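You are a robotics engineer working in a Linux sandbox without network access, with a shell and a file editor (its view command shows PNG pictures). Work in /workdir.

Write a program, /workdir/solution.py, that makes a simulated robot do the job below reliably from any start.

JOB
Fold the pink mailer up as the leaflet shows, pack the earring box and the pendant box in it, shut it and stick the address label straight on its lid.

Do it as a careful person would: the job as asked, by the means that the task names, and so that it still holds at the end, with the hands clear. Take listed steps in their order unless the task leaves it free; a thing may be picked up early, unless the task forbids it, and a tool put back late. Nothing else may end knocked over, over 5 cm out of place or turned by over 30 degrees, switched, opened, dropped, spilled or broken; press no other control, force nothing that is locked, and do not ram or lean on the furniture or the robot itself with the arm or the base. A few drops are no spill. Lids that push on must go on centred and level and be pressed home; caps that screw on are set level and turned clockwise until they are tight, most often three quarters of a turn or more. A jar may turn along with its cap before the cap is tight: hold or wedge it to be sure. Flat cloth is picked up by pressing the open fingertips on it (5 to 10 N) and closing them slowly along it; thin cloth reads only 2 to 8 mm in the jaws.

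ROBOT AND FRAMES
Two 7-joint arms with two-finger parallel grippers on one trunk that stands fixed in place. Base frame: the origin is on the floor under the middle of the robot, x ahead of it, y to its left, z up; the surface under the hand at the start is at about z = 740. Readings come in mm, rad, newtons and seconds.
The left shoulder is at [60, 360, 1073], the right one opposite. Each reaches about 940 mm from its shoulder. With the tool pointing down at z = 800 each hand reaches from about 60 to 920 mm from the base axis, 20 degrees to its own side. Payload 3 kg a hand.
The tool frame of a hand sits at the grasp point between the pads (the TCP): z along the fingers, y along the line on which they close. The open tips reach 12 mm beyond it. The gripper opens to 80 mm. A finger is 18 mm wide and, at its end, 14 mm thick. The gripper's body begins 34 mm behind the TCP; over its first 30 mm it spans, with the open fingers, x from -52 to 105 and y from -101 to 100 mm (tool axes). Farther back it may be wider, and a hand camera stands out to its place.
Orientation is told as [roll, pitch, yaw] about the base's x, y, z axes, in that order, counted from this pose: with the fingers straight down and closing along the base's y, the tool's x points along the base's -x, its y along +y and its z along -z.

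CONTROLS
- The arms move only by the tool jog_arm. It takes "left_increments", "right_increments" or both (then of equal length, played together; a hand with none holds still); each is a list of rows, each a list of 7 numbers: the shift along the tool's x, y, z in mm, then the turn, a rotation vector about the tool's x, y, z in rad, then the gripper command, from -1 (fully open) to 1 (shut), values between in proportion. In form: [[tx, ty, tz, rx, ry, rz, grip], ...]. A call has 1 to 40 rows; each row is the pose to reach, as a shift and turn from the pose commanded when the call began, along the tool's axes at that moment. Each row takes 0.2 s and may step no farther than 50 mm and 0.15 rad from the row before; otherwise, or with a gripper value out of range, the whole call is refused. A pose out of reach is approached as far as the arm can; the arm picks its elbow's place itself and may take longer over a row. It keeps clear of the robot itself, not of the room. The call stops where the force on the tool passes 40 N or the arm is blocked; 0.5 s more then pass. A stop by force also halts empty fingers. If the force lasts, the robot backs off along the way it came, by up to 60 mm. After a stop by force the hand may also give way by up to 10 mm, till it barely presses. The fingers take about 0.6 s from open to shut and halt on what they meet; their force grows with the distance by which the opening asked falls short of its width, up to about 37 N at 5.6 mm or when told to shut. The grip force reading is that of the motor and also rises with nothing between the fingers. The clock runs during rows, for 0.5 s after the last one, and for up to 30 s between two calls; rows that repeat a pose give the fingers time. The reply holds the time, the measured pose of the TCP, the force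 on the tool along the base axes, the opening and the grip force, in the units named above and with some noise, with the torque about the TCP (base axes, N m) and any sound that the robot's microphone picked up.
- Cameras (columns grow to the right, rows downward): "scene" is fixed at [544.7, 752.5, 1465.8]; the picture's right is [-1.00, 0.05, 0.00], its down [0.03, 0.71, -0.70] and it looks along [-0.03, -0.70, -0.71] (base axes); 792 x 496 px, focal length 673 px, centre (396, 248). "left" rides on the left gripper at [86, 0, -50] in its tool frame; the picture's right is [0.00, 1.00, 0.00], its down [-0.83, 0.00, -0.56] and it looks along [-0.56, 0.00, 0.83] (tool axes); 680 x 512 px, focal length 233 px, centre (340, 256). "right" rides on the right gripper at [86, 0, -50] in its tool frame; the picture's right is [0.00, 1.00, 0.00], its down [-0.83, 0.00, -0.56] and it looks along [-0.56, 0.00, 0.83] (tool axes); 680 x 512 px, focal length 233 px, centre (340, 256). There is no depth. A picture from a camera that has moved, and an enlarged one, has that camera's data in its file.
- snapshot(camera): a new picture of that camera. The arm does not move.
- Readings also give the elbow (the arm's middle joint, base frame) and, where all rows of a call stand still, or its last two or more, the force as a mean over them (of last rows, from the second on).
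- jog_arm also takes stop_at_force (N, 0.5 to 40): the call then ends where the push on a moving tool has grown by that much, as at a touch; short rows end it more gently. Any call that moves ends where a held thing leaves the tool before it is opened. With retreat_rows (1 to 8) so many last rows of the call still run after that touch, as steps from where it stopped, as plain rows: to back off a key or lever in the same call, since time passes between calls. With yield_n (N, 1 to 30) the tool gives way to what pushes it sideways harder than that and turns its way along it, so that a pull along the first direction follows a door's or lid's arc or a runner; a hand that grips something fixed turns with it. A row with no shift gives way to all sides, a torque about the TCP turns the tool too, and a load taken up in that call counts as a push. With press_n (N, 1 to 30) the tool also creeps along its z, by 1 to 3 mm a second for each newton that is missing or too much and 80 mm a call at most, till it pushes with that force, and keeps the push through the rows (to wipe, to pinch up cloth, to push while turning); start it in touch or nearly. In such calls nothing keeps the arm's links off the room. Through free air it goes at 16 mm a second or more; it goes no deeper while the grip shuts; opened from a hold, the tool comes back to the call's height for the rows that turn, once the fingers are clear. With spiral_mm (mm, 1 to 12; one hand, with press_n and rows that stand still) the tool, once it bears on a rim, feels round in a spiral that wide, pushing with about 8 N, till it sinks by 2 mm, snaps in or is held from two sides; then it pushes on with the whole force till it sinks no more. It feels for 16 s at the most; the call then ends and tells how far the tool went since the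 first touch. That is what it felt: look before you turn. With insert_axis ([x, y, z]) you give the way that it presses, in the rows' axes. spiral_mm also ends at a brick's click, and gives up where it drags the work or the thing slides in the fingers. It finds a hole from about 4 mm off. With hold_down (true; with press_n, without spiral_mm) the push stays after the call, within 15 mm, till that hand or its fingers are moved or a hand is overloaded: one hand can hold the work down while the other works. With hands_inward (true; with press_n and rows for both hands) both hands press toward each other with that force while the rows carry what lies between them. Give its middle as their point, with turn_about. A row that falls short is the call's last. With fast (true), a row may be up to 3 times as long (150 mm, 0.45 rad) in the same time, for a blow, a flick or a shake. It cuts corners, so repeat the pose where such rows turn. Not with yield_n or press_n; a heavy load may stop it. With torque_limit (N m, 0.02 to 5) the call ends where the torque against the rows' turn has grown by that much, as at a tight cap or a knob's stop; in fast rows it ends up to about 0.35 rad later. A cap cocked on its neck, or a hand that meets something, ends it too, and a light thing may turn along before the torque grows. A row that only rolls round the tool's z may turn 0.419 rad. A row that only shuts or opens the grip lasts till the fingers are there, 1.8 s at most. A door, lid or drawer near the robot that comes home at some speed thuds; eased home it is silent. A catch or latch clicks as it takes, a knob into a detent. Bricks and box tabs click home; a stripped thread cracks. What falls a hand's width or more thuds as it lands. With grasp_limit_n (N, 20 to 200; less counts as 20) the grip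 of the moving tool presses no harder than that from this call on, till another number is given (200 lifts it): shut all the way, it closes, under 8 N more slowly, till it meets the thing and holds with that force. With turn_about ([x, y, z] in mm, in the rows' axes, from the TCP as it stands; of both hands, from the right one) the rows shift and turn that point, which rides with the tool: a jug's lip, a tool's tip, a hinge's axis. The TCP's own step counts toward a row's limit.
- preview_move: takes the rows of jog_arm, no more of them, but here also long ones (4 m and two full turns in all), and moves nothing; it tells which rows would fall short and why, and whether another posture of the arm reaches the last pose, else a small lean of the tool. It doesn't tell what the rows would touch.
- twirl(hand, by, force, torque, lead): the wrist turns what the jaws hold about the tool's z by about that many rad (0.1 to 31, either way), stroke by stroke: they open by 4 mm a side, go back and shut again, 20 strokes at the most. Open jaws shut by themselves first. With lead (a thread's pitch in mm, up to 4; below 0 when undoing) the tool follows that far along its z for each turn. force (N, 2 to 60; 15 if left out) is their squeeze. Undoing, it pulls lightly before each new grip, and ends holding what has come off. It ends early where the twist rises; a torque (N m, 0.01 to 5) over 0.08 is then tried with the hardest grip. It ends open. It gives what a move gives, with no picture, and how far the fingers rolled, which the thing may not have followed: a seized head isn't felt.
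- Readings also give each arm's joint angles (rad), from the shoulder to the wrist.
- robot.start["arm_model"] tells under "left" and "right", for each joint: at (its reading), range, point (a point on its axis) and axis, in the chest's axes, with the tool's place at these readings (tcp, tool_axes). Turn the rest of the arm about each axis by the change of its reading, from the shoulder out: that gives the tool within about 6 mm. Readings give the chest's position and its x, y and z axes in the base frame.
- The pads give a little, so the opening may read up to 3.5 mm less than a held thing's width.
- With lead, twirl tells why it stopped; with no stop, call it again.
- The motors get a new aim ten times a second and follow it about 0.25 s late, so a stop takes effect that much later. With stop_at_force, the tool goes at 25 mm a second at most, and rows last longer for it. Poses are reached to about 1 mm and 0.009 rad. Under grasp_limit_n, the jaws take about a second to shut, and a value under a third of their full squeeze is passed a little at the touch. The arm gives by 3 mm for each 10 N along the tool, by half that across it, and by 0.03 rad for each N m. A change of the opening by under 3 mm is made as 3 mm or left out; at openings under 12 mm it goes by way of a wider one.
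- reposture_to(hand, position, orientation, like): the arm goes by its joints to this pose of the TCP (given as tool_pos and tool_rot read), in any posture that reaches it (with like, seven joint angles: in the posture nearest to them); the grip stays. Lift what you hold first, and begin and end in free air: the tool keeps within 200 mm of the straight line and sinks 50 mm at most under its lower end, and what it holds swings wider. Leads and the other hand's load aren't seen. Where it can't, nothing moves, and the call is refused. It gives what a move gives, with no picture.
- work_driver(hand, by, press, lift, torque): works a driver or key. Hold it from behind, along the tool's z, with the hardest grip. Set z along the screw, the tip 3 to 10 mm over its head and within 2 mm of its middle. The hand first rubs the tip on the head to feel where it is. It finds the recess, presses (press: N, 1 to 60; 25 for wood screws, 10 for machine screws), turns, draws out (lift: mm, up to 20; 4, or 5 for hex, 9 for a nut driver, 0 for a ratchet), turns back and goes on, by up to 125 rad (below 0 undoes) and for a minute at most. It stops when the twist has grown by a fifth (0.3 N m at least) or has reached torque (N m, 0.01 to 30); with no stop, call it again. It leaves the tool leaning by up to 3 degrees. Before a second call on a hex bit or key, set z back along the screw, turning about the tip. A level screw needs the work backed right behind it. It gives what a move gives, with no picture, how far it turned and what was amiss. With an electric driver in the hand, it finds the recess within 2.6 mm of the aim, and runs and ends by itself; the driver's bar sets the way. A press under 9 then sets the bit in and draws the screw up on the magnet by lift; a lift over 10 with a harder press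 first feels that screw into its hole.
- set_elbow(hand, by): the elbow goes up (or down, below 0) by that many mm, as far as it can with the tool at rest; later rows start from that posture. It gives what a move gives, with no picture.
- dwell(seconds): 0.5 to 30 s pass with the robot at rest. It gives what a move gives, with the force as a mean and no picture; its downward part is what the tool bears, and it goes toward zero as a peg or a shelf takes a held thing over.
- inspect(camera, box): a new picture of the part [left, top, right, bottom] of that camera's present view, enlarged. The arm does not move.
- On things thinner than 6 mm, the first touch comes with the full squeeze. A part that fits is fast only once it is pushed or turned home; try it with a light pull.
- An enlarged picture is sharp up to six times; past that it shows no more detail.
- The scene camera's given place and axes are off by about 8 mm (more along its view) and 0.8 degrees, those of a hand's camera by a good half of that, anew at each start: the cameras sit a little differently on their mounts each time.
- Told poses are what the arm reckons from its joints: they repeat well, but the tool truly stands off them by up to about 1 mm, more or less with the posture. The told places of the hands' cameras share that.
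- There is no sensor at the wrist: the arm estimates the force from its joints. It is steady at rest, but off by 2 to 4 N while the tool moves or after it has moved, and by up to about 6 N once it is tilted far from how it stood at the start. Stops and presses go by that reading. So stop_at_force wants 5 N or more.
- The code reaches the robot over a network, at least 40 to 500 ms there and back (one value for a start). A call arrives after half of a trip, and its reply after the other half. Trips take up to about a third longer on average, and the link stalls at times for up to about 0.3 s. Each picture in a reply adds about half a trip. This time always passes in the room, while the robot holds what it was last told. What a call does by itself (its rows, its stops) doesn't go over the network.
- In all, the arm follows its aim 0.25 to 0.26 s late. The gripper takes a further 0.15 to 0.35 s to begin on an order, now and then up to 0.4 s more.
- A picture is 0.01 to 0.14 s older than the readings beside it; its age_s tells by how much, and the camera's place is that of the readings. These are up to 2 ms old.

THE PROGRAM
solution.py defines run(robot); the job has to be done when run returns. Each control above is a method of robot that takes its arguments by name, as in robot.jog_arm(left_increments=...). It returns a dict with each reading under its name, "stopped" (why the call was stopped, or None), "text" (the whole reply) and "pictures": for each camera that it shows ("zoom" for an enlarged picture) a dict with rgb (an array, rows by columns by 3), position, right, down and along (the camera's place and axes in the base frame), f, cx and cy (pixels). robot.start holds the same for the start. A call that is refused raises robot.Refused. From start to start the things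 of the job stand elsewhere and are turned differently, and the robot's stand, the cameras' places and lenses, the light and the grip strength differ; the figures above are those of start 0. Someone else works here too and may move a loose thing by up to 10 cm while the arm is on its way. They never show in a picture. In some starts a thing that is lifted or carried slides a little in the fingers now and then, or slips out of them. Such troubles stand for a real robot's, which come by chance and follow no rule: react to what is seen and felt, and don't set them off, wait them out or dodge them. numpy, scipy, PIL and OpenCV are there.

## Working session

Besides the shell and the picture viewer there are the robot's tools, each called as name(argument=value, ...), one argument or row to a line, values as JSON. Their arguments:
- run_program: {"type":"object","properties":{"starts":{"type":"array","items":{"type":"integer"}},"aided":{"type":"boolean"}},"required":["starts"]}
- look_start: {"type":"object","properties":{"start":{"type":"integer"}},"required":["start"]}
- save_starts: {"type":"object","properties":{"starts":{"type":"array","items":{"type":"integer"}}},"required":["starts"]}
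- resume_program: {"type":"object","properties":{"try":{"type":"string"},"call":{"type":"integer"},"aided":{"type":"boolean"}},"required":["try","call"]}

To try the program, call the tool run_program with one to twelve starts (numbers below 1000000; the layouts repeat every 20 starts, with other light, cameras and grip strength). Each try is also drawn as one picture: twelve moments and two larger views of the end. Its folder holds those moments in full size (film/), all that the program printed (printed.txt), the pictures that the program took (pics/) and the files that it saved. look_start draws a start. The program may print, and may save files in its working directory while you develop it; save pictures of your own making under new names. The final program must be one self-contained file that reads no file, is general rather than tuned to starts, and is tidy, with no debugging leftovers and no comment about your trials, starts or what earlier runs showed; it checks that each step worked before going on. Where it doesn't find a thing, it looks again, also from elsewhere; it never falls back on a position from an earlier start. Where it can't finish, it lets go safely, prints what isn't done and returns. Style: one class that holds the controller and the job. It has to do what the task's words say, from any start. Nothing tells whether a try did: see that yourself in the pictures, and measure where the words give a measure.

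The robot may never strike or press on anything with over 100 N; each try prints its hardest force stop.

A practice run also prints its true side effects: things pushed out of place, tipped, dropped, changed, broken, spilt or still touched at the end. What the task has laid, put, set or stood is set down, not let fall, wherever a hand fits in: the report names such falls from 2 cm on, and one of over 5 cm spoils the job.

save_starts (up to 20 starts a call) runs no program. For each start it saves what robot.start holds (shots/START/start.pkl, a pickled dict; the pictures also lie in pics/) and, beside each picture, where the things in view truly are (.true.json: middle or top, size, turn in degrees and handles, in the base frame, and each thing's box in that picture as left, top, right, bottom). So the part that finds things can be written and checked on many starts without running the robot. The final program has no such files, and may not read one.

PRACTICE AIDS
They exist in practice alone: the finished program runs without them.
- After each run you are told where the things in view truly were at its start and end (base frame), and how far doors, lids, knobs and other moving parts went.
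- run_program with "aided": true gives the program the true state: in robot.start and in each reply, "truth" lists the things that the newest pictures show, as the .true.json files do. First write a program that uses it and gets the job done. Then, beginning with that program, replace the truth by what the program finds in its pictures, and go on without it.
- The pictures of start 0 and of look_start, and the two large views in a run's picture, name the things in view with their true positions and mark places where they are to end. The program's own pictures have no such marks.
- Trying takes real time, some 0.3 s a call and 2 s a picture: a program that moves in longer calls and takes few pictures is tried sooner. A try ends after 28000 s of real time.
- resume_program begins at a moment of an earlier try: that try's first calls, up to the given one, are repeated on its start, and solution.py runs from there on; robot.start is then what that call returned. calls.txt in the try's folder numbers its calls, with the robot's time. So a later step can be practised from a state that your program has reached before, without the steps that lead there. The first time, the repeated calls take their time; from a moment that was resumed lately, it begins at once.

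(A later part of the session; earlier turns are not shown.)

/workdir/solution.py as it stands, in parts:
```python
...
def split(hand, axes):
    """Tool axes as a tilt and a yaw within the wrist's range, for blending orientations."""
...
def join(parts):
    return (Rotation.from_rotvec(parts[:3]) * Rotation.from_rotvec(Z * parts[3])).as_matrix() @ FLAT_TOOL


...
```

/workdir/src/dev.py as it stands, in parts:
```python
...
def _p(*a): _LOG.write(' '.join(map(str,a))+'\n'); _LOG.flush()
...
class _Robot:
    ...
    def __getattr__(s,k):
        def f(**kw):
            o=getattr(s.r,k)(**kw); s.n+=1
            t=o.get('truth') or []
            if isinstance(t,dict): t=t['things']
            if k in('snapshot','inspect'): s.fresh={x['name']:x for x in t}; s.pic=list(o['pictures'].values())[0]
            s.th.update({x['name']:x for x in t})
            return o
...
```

```bash
cd /workdir && cp -r src tmp/src_v4 && for s in 3 5 6 7; do echo "--- $s"; ./lv 84_$s 'PRINT|RECOVER|SLIP|stopped|short|F#|Trace' 200; done
```

```text
--- 3
 F#313 close_in:881,pick:1164,pack:1184 pendant box [610. 354.5 -72.1 23. 0. ] err [1. 1.5 -0.1]
 F#316 close_in:889,pick:1164,pack:1184 pendant box [608.3 353.7 -71.3 26.6 0. ] err [-0.7 0.7 0.7]
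 F#319 close_in:889,pick:1164,pack:1184 pendant box [609.4 353.7 -71.1 23.1 0. ] err [0.4 0.7 0.9]
 F#333 pack:1191 pendant box [499.7 6.2 -90.2 93. 1.8] err [3.7 1.2 -1.2]
 F#341 pack:1203 pendant box [518.8 8.4 -89.8 15. 0. ] err [0.8 1.4 0.2]
 F#347 close_in:881,pick:1164,pack:1184 earring box [503.8 321. -72.5 23. 0. ] err [-0.2 2. -0.5]
 F#350 close_in:889,pick:1164,pack:1184 earring box [503.9 320.5 -72.2 23.9 0. ] err [-0.1 1.5 -0.2]
 F#353 close_in:889,pick:1164,pack:1184 earring box [504.5 320.5 -71.9 23.1 0. ] err [0.5 1.5 0.1]
 F#367 pack:1191 earring box [500.6 55. -90.2 88.4 2.4] err [5.6 1. -0.2]
 F#375 pack:1203 earring box [519.6 57.6 -90.1 15. 0. ] err [2.6 0.6 -0.1]
 F#449 close_in:881,peel_label:1289,stick_label:1314 label [529.6 -309.9 -62.2 75. 0. ] err [0.6 -0.9 -0.2]
 F#452 close_in:889,peel_label:1289,stick_label:1314 label [529.5 -309.8 -62.1 75. 0. ] err [0.5 -0.8 -0.1]
 F#455 close_in:889,peel_label:1289,stick_label:1314 label [526.8 -308.8 -62.2 75. 0. ] err [-2.2 0.2 -0.2]
 SLIP 467 {'x': -0.2, 'y': 2.6, 'z': 0.0, 'yaw': -0.2, 'base': 0.2}
 F#503 press_label:1349 label [518.9 15. -90.3 64.5 0. ] err [0.9 1. -0.3]
PRINT The mailer is folded, packed, shut and labelled.
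--- 5
 F#330 close_in:881,pick:1164,pack:1184 pendant box [595.6 279.3 -100. 23. 0. ] err [1.6 -0.7 0. ]
 F#333 close_in:889,pick:1164,pack:1184 pendant box [593.1 279.1 -99.9 27.1 0. ] err [-0.9 -0.9 0.1]
 F#336 close_in:889,pick:1164,pack:1184 pendant box [595.1 279.6 -100.2 22.4 0. ] err [1.1 -0.4 -0.2]
 F#351 pack:1191 pendant box [495.1 3.9 -90.3 94.1 0.1] err [0.1 -1.1 -0.3]
 F#359 pack:1203 pendant box [523.2 7.4 -89.5 15. 0. ] err [1.2 -0.6 0.5]
 F#364 close_in:881,pick:1164,pack:1184 earring box [485.8 298.6 -100.2 23. 0. ] err [-0.2 -0.4 -0.2]
 F#367 close_in:889,pick:1164,pack:1184 earring box [486.4 298.9 -100.4 22.7 0. ] err [0.4 -0.1 -0.4]
 F#370 close_in:889,pick:1164,pack:1184 earring box [486.6 298.8 -100.3 22.8 0. ] err [0.6 -0.2 -0.3]
 F#384 pack:1191 earring box [497.8 53.7 -89.9 93.4 0.8] err [2.8 -1.3 0.1]
 F#392 pack:1203 earring box [521.2 56.6 -90.2 15. 0. ] err [1.2 -0.4 -0.2]
 F#467 close_in:881,peel_label:1289,stick_label:1314 label [567.3 -321.8 -59. 75. 0. ] err [1.3 0.2 0. ]
 F#470 close_in:889,peel_label:1289,stick_label:1314 label [566.7 -321.7 -58.8 75. 0. ] err [0.7 0.3 0.2]
 F#473 close_in:889,peel_label:1289,stick_label:1314 label [565.6 -321.1 -58.7 75. 0. ] err [-0.4 0.9 0.3]
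 SLIP 485 {'x': 0.7, 'y': 1.9, 'z': 0.0, 'yaw': 1.1, 'base': -2.0}
 F#521 press_label:1349 label [523.3 13.8 -89. 64.5 0. ] err [0.3 0.8 0. ]
PRINT The mailer is folded, packed, shut and labelled.
--- 6
 F#311 close_in:881,pick:1164,pack:1184 pendant box [593.6 353.5 -65.2 23. 0. ] err [2.6 0.5 0.8]
 F#314 close_in:889,pick:1164,pack:1184 pendant box [592.5 353.4 -66. 23.3 0. ] err [1.5 0.4 0. ]
 F#317 close_in:889,pick:1164,pack:1184 pendant box [592.8 352.9 -65.1 23.1 0. ] err [1.8 -0.1 0.9]
 F#330 pack:1191 pendant box [498.6 5.4 -90.1 90.3 1.5] err [3.6 0.4 -0.1]
 F#338 pack:1203 pendant box [520.7 7.4 -89.3 15. 0. ] err [1.7 -0.6 -0.3]
 F#342 close_in:881,pick:1164,pack:1184 earring box [491.5 307.5 -65.8 23. 0. ] err [0.5 -0.5 0.2]
 F#345 close_in:889,pick:1164,pack:1184 earring box [492.1 307.7 -65.8 23.7 0. ] err [1.1 -0.3 0.2]
 F#348 close_in:889,pick:1164,pack:1184 earring box [492.4 308.1 -65.6 23.4 0. ] err [1.4 0.1 0.4]
 F#361 pack:1191 earring box [495.7 52.9 -90. 92.7 -0.5] err [0.7 -1.1 0. ]
 F#369 pack:1203 earring box [523.2 55.3 -89.5 15. 0. ] err [2.2 0.3 0.5]
 F#443 close_in:881,peel_label:1289,stick_label:1314 label [488.5 -320.4 -79.2 75. 0. ] err [1.5 -1.4 -0.2]
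 F#446 close_in:889,peel_label:1289,stick_label:1314 label [487.6 -320.3 -79.3 75. 0. ] err [0.6 -1.3 -0.3]
 F#449 close_in:889,peel_label:1289,stick_label:1314 label [486.1 -319.2 -79.3 75. 0. ] err [-0.9 -0.2 -0.3]
 SLIP 461 {'x': 0.4, 'y': 2.8, 'z': 0.0, 'yaw': 1.3, 'base': -0.2}
 F#496 press_label:1349 label [523.1 11.2 -87.9 64.5 0. ] err [0.1 1.2 0.1]
PRINT The mailer is folded, packed, shut and labelled.
--- 7
 F#311 close_in:881,pick:1164,pack:1184 pendant box [613.9 299.5 -88.8 23. 0. ] err [1.9 0.5 0.2]
 F#314 close_in:889,pick:1164,pack:1184 pendant box [613.5 299.5 -89.1 22.3 0. ] err [1.5 0.5 -0.1]
 F#317 close_in:889,pick:1164,pack:1184 pendant box [613.9 299.5 -89.4 21.3 0. ] err [1.9 0.5 -0.4]
 F#330 pack:1191 pendant box [494.2 6.2 -89.5 92.3 0.4] err [1.2 0.2 0.5]
 F#338 pack:1203 pendant box [518.3 4.6 -90.6 15. 0. ] err [-0.7 0.6 -0.6]
 F#342 close_in:881,pick:1164,pack:1184 earring box [502.7 297.6 -89.1 23. 0. ] err [0.7 0.6 -0.1]
 F#345 close_in:889,pick:1164,pack:1184 earring box [504.1 297.9 -89.4 21.4 0. ] err [2.1 0.9 -0.4]
 F#348 close_in:889,pick:1164,pack:1184 earring box [503.9 297.9 -89.3 22.3 0. ] err [1.9 0.9 -0.3]
 F#361 pack:1191 earring box [492.9 54.7 -89.7 92.5 -0.5] err [0.9 1.7 0.3]
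 F#369 pack:1203 earring box [519.7 51.9 -89.7 15. 0. ] err [0.7 -0.1 0.3]
 F#443 close_in:881,peel_label:1289,stick_label:1314 label [538.3 -312.8 -74. 75. 0. ] err [2.3 1.2 -0. ]
 F#446 close_in:889,peel_label:1289,stick_label:1314 label [536.9 -312.9 -73.9 75. 0. ] err [0.9 1.1 0.1]
 F#449 close_in:889,peel_label:1289,stick_label:1314 label [533.7 -311.7 -73.9 75. 0. ] err [-2.3 2.3 0.1]
 SLIP 461 {'x': 2.6, 'y': 6.0, 'z': 0.0, 'yaw': 0.7, 'base': -0.9}
 F#497 press_label:1349 label [521.4 6.1 -89.3 64.5 0. ] err [-0.6 0.1 -0.3]
PRINT The mailer is folded, packed, shut and labelled.
```

View /workdir/runs/084_start7/film.png

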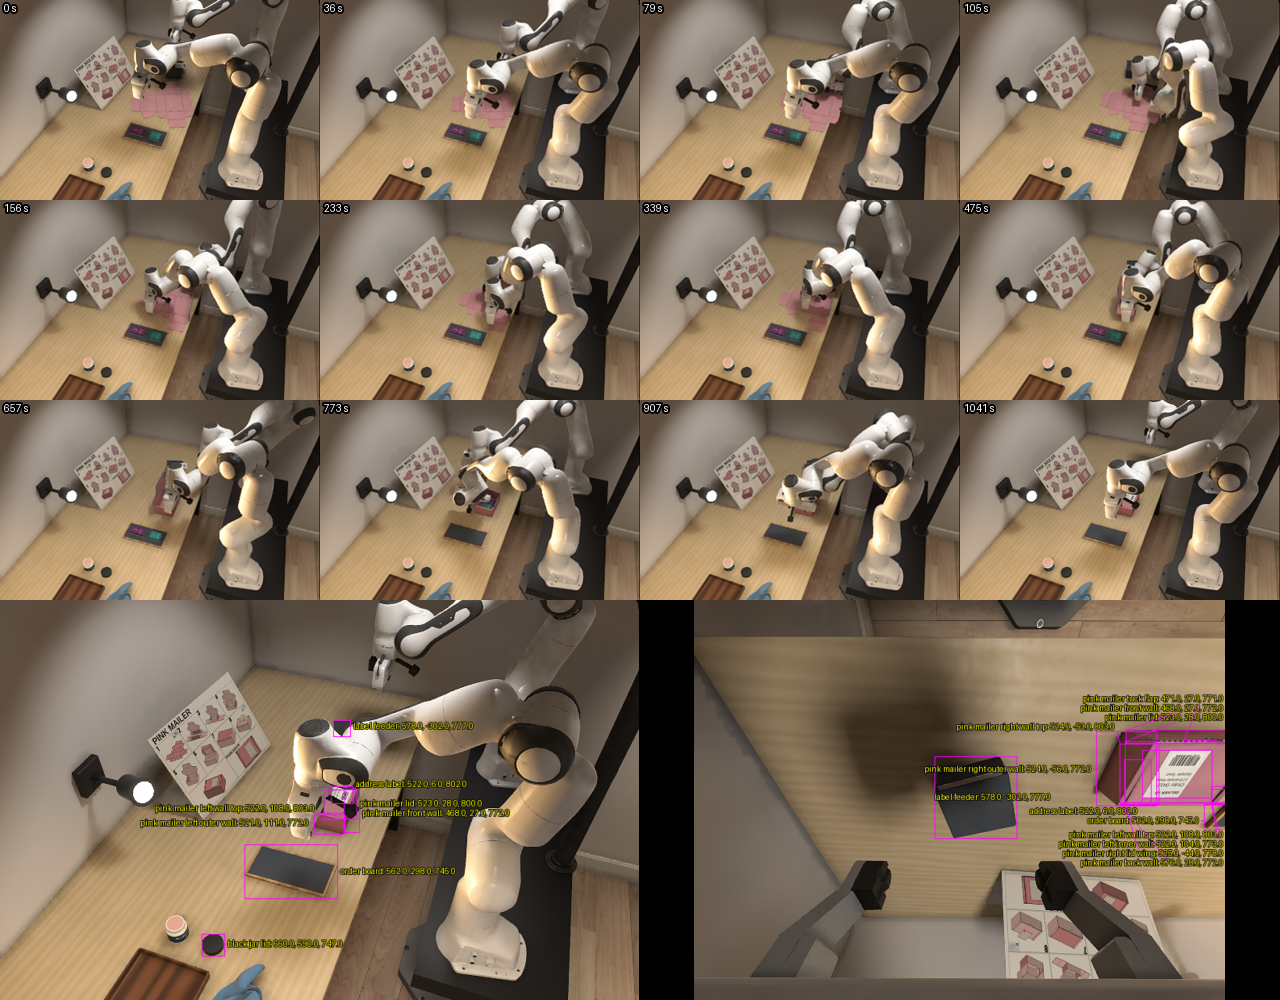

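```bash
cd /workdir && for s in 3 5 6 7; do echo "--- $s"; grep -E '^ m#' runs/084_start$s/log.txt | grep -E 'force|short|heard|block' | cut -c1-260; grep -n -iE 'stop|force' runs/084_start$s/calls.txt | grep -v stop_at | head -5 | cut -c1-250; done; head -5 runs/084_start3/calls.txt | cut -c1-300; ./mk2 final; wc -l solution.py
```

```text
--- 3
 m#226 squeeze_wall:1049,lock_left_wall:1100 l[-79.  -8.  15.] e[-0.6  0.5  5.9] a0.5 F[-5 -1 16] g9.4 oF[-2  4  6] q4:0.69  heard: click, click
 m#297 press:757,squeeze_wall:1052,lock_right_wall:1149 r[79.  -5.   9.5] e[-1.  -0.1  8.1] a0.5 F[ 4 -1 22] g26.1 oF[-2 -1  1] q7:0.50  heard: click, click
--- 5
 m#228 press:757,squeeze_wall:1052,lock_left_wall:1100 l[-79.  -8.  10.] e[0.8 2.1 7.5] a0.4 F[-3  0 15] g26.3 oF[ 0  3 -1] q4:0.71  heard: click, click
 m#314 squeeze_wall:1051,lock_right_wall:1149 r[79.  -5.  13.5] e[-1.2  0.5  4.5] a0.4 F[-1  0  7] g26.5 oF[-2 -4  1] q7:0.50  heard: click, click
--- 6
 m#228 press:757,squeeze_wall:1052,lock_left_wall:1100 l[-79.  -8.  10.] e[0.1 0.9 7.7] a0.7 F[-4 -5 18] g26.4 oF[3 0 7] q4:0.70  heard: click, click
 m#291 press:757,squeeze_wall:1048,lock_right_wall:1149 r[79.  -5.  14.5] e[-0.9 -0.1  4.5] a0.3 F[ 0  0 12] g15.4 oF[ 1 -1  0] q7:0.49  heard: click, click
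--- 7
 m#240 press:757,squeeze_wall:1052,lock_left_wall:1100 l[-79.   -8.    9.5] e[0.7 0.9 8.5] a0.7 F[-8 -2 21] g26.2 oF[ 2 -1  2] q4:0.71  heard: click, click
 m#296 squeeze_wall:1051,lock_right_wall:1149 r[79. -5. 15.] e[ 0.  -0.4  2.7] a0.4 F[-1  0  9] g26.2 oF[-3  1  0] q7:0.47  heard: click, click
1 1.3 s jog_arm
2 2.4 s reposture_to
3 4.8 s jog_arm
4 6.8 s reposture_to
5 7.9 s dwell
1356 solution.py
```

run_program(
  starts=[108,129],
)

```text
start 108: the program ran to its end; ended at 1040 s after 489 calls; force stops 0; side effects: none; picture: runs/085_start108/film.png
truly, at the start (base frame, mm): pink mailer middle [494.0, 24.0, 741.0], turned -63.0 degrees; earring box middle [506.0, 353.0, 760.0], turned -112.0 degrees; pink mailer inside top [498.0, 26.0, 743.0], turned -63.0 degrees; pendant box middle [607.0, 311.0, 760.0], turned -112.0 degrees; address label middle [563.0, -308.0, 815.0], turned -84.0 degrees; label feeder middle [606.0, -303.0, 777.0], turned -84.0 degrees; pink mailer right inner wall middle [578.0, -136.0, 741.0], turned to 0.0 degrees (shut 90.0, open 0.0); pink mailer right wall top middle [562.0, -107.0, 741.0], turned to 0.0 degrees (shut 90.0, open 0.0); pink mailer right outer wall middle [547.0, -77.0, 741.0], turned to -0.0 degrees (shut 90.0, open 0.0); order board middle [561.0, 330.0, 745.0], turned -112.0 degrees; pink mailer right back ear middle [616.0, -30.0, 741.0], turned to 0.0 degrees (shut 90.0, open 0.0); pink mailer right front ear middle [468.0, -106.0, 741.0], turned to -0.0 degrees (shut 90.0, open 0.0); pink mailer left lid wing middle [600.0, 185.0, 741.0], turned to 0.0 degrees (shut 90.0, open 0.0); pink mailer left back ear middle [521.0, 155.0, 741.0], turned to 0.0 degrees (shut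 90.0, open 0.0); pink mailer right lid wing middle [687.0, 18.0, 741.0], turned to 0.0 degrees (shut 90.0, open 0.0); pink mailer lid middle [643.0, 101.0, 741.0], turned to -0.0 degrees (shut 90.0, open 0.0)
truly, at the end (base frame, mm): address label middle [516.0, 10.0, 802.0], turned -90.0 degrees; label feeder middle [606.0, -303.0, 777.0], turned -84.0 degrees; order board middle [561.0, 330.0, 745.0], turned -112.0 degrees; pink mailer left wall top middle [519.0, 112.0, 802.0], turned to 92.5 degrees (shut 90.0, open 0.0); pink mailer left outer wall middle [519.0, 115.0, 772.0], turned to 89.6 degrees (shut 90.0, open 0.0); pink mailer left lid wing middle [520.0, 102.0, 778.0], turned to 93.3 degrees (shut 90.0, open 0.0); pink mailer left inner wall middle [519.0, 108.0, 772.0], turned to 86.9 degrees (shut 90.0, open 0.0); pink mailer right wall top middle [518.0, -49.0, 803.0], turned to 88.5 degrees (shut 90.0, open 0.0); pink mailer lid middle [519.0, 32.0, 800.0], turned to 91.5 degrees (shut 90.0, open 0.0); pink mailer right outer wall middle [518.0, -52.0, 772.0], turned to 89.5 degrees (shut 90.0, open 0.0); pink mailer right inner wall middle [518.0, -45.0, 773.0], turned to 90.8 degrees (shut 90.0, open 0.0); pink mailer right lid wing middle [519.0, -40.0, 778.0], turned to 91.5 degrees (shut 90.0, open 0.0); pink mailer front wall middle [464.0, 32.0, 772.0], turned to 89.4 degrees (shut 90.0, open 0.0); pink mailer tuck flap middle [467.0, 32.0, 771.0], turned to 88.1 degrees (shut 90.0, open 0.0); pink mailer back wall middle [572.0, 31.0, 772.0], turned to 91.0 degrees (shut 90.0, open 0.0)
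truly, parts that move: pink mailer right inner wall turns from 90 (shut) to 0 (open) degrees: 0 at the start, 0 to 109.8 on the way, 90.8 at the end; pink mailer right wall top turns from 90 (shut) to 0 (open) degrees: 0 at the start, -0.2 to 89.7 on the way, 88.5 at the end; pink mailer right outer wall turns from 90 (shut) to 0 (open) degrees: -0 at the start, -0 to 90.4 on the way, 89.5 at the end; pink mailer right back ear turns from 90 (shut) to 0 (open) degrees: 0 at the start, 0 to 146.6 on the way, 89.5 at the end; pink mailer right front ear turns from 90 (shut) to 0 (open) degrees: -0 at the start, -30.3 to 147.6 on the way, 89.5 at the end; pink mailer left lid wing turns from 90 (shut) to 0 (open) degrees: 0 at the start, -0.3 to 158.4 on the way, 93.3 at the end; pink mailer left back ear turns from 90 (shut) to 0 (open) degrees: 0 at the start, 0 to 149.5 on the way, 89.5 at the end; pink mailer right lid wing turns from 90 (shut) to 0 (open) degrees: 0 at the start, 0 to 155.1 on the way, 91.5 at the end
The mailer is folded, packed, shut and labelled.

start 129: the program ran to its end; ended at 1064 s after 498 calls; force stops 0; side effects: none; picture: runs/085_start129/film.png
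truly, at the start (base frame, mm): pink mailer middle [504.0, 39.0, 741.0], turned -77.0 degrees; earring box middle [487.0, 335.0, 760.0], turned -87.0 degrees; pink mailer inside top [508.0, 40.0, 743.0], turned -77.0 degrees; pendant box middle [597.0, 341.0, 760.0], turned -87.0 degrees; address label middle [493.0, -330.0, 815.0], turned -68.0 degrees; order board middle [547.0, 338.0, 745.0], turned -87.0 degrees; pink mailer left inner wall middle [463.0, 215.0, 741.0], turned to 0.0 degrees (shut 90.0, open 0.0); pink mailer left lid wing middle [646.0, 168.0, 741.0], turned to 0.0 degrees (shut 90.0, open 0.0); pink mailer left back ear middle [562.0, 159.0, 741.0], turned to 0.0 degrees (shut 90.0, open 0.0); pink mailer right front ear middle [446.0, -81.0, 741.0], turned to -0.0 degrees (shut 90.0, open 0.0); pink mailer left wall top middle [471.0, 183.0, 741.0], turned to 0.0 degrees (shut 90.0, open 0.0); black jar lid middle [660.0, 590.0, 747.0], turned 90.0 degrees; pink mailer front wall middle [422.0, 20.0, 741.0], turned to 0.0 degrees (shut 90.0, open 0.0); pink mailer right outer wall middle [529.0, -72.0, 741.0], turned to -0.0 degrees (shut 90.0, open 0.0); pink mailer left outer wall middle [478.0, 150.0, 741.0], turned to -0.0 degrees (shut 90.0, open 0.0); pink mailer right wall top middle [537.0, -105.0, 741.0], turned to 0.0 degrees (shut 90.0, open 0.0)
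truly, at the end (base frame, mm): address label middle [526.0, 10.0, 802.0], turned -90.0 degrees; label feeder middle [533.0, -314.0, 777.0], turned -68.0 degrees; order board middle [547.0, 338.0, 745.0], turned -87.0 degrees; pink mailer left wall top middle [530.0, 111.0, 803.0], turned to 90.0 degrees (shut 90.0, open 0.0); pink mailer left outer wall middle [530.0, 114.0, 772.0], turned to 89.5 degrees (shut 90.0, open 0.0); pink mailer left lid wing middle [531.0, 102.0, 778.0], turned to 92.1 degrees (shut 90.0, open 0.0); pink mailer left inner wall middle [530.0, 107.0, 773.0], turned to 89.4 degrees (shut 90.0, open 0.0); pink mailer right wall top middle [529.0, -49.0, 802.0], turned to 92.5 degrees (shut 90.0, open 0.0); pink mailer lid middle [530.0, 31.0, 800.0], turned to 91.5 degrees (shut 90.0, open 0.0); pink mailer right outer wall middle [529.0, -53.0, 772.0], turned to 89.6 degrees (shut 90.0, open 0.0); pink mailer right inner wall middle [529.0, -45.0, 772.0], turned to 86.8 degrees (shut 90.0, open 0.0); pink mailer right lid wing middle [530.0, -40.0, 778.0], turned to 92.1 degrees (shut 90.0, open 0.0); pink mailer front wall middle [475.0, 31.0, 772.0], turned to 89.4 degrees (shut 90.0, open 0.0); pink mailer tuck flap middle [478.0, 31.0, 771.0], turned to 88.1 degrees (shut 90.0, open 0.0); pink mailer back wall middle [583.0, 30.0, 772.0], turned to 91.0 degrees (shut 90.0, open 0.0); black jar lid middle [660.0, 590.0, 747.0], turned 90.0 degrees
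truly, parts that move: pink mailer left inner wall turns from 90 (shut) to 0 (open) degrees: 0 at the start, 0 to 109.5 on the way, 89.4 at the end; pink mailer left lid wing turns from 90 (shut) to 0 (open) degrees: 0 at the start, -0.5 to 157 on the way, 92.1 at the end; pink mailer left back ear turns from 90 (shut) to 0 (open) degrees: 0 at the start, 0 to 149 on the way, 89.5 at the end; pink mailer right front ear turns from 90 (shut) to 0 (open) degrees: -0 at the start, -27.9 to 146.5 on the way, 89.5 at the end; pink mailer left wall top turns from 90 (shut) to 0 (open) degrees: 0 at the start, -0.1 to 97.7 on the way, 90 at the end; pink mailer front wall turns from 90 (shut) to 0 (open) degrees: 0 at the start, 0 to 147 on the way, 89.4 at the end; pink mailer right outer wall turns from 90 (shut) to 0 (open) degrees: -0 at the start, -0 to 90.5 on the way, 89.6 at the end; pink mailer left outer wall turns from 90 (shut) to 0 (open) degrees: -0 at the start, -0 to 90.4 on the way, 89.5 at the end
The mailer is folded, packed, shut and labelled.
```

```bash
cd /workdir && cp solution.py tmp/final_v1.py && python3 - <<'E'
s=open('src/dev.py').read()
s=s.replace("""            t=o.get('truth') or []
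""","""            if o.get('stopped'): _p(' STOP',s.n,k,o['stopped'],'|',','.join(f'{f.function}:{f.lineno}' for f in _insp.stack(0)[3:7]))
            for l in o['text'].split('\\n'):
                if 'heard' in l and 'click' not in l: _p(' HEARD',s.n,l)
            t=o.get('truth') or []
""")
open('src/dev.py','w').write(s)
E
./mk2
```

```text
(no output)
```

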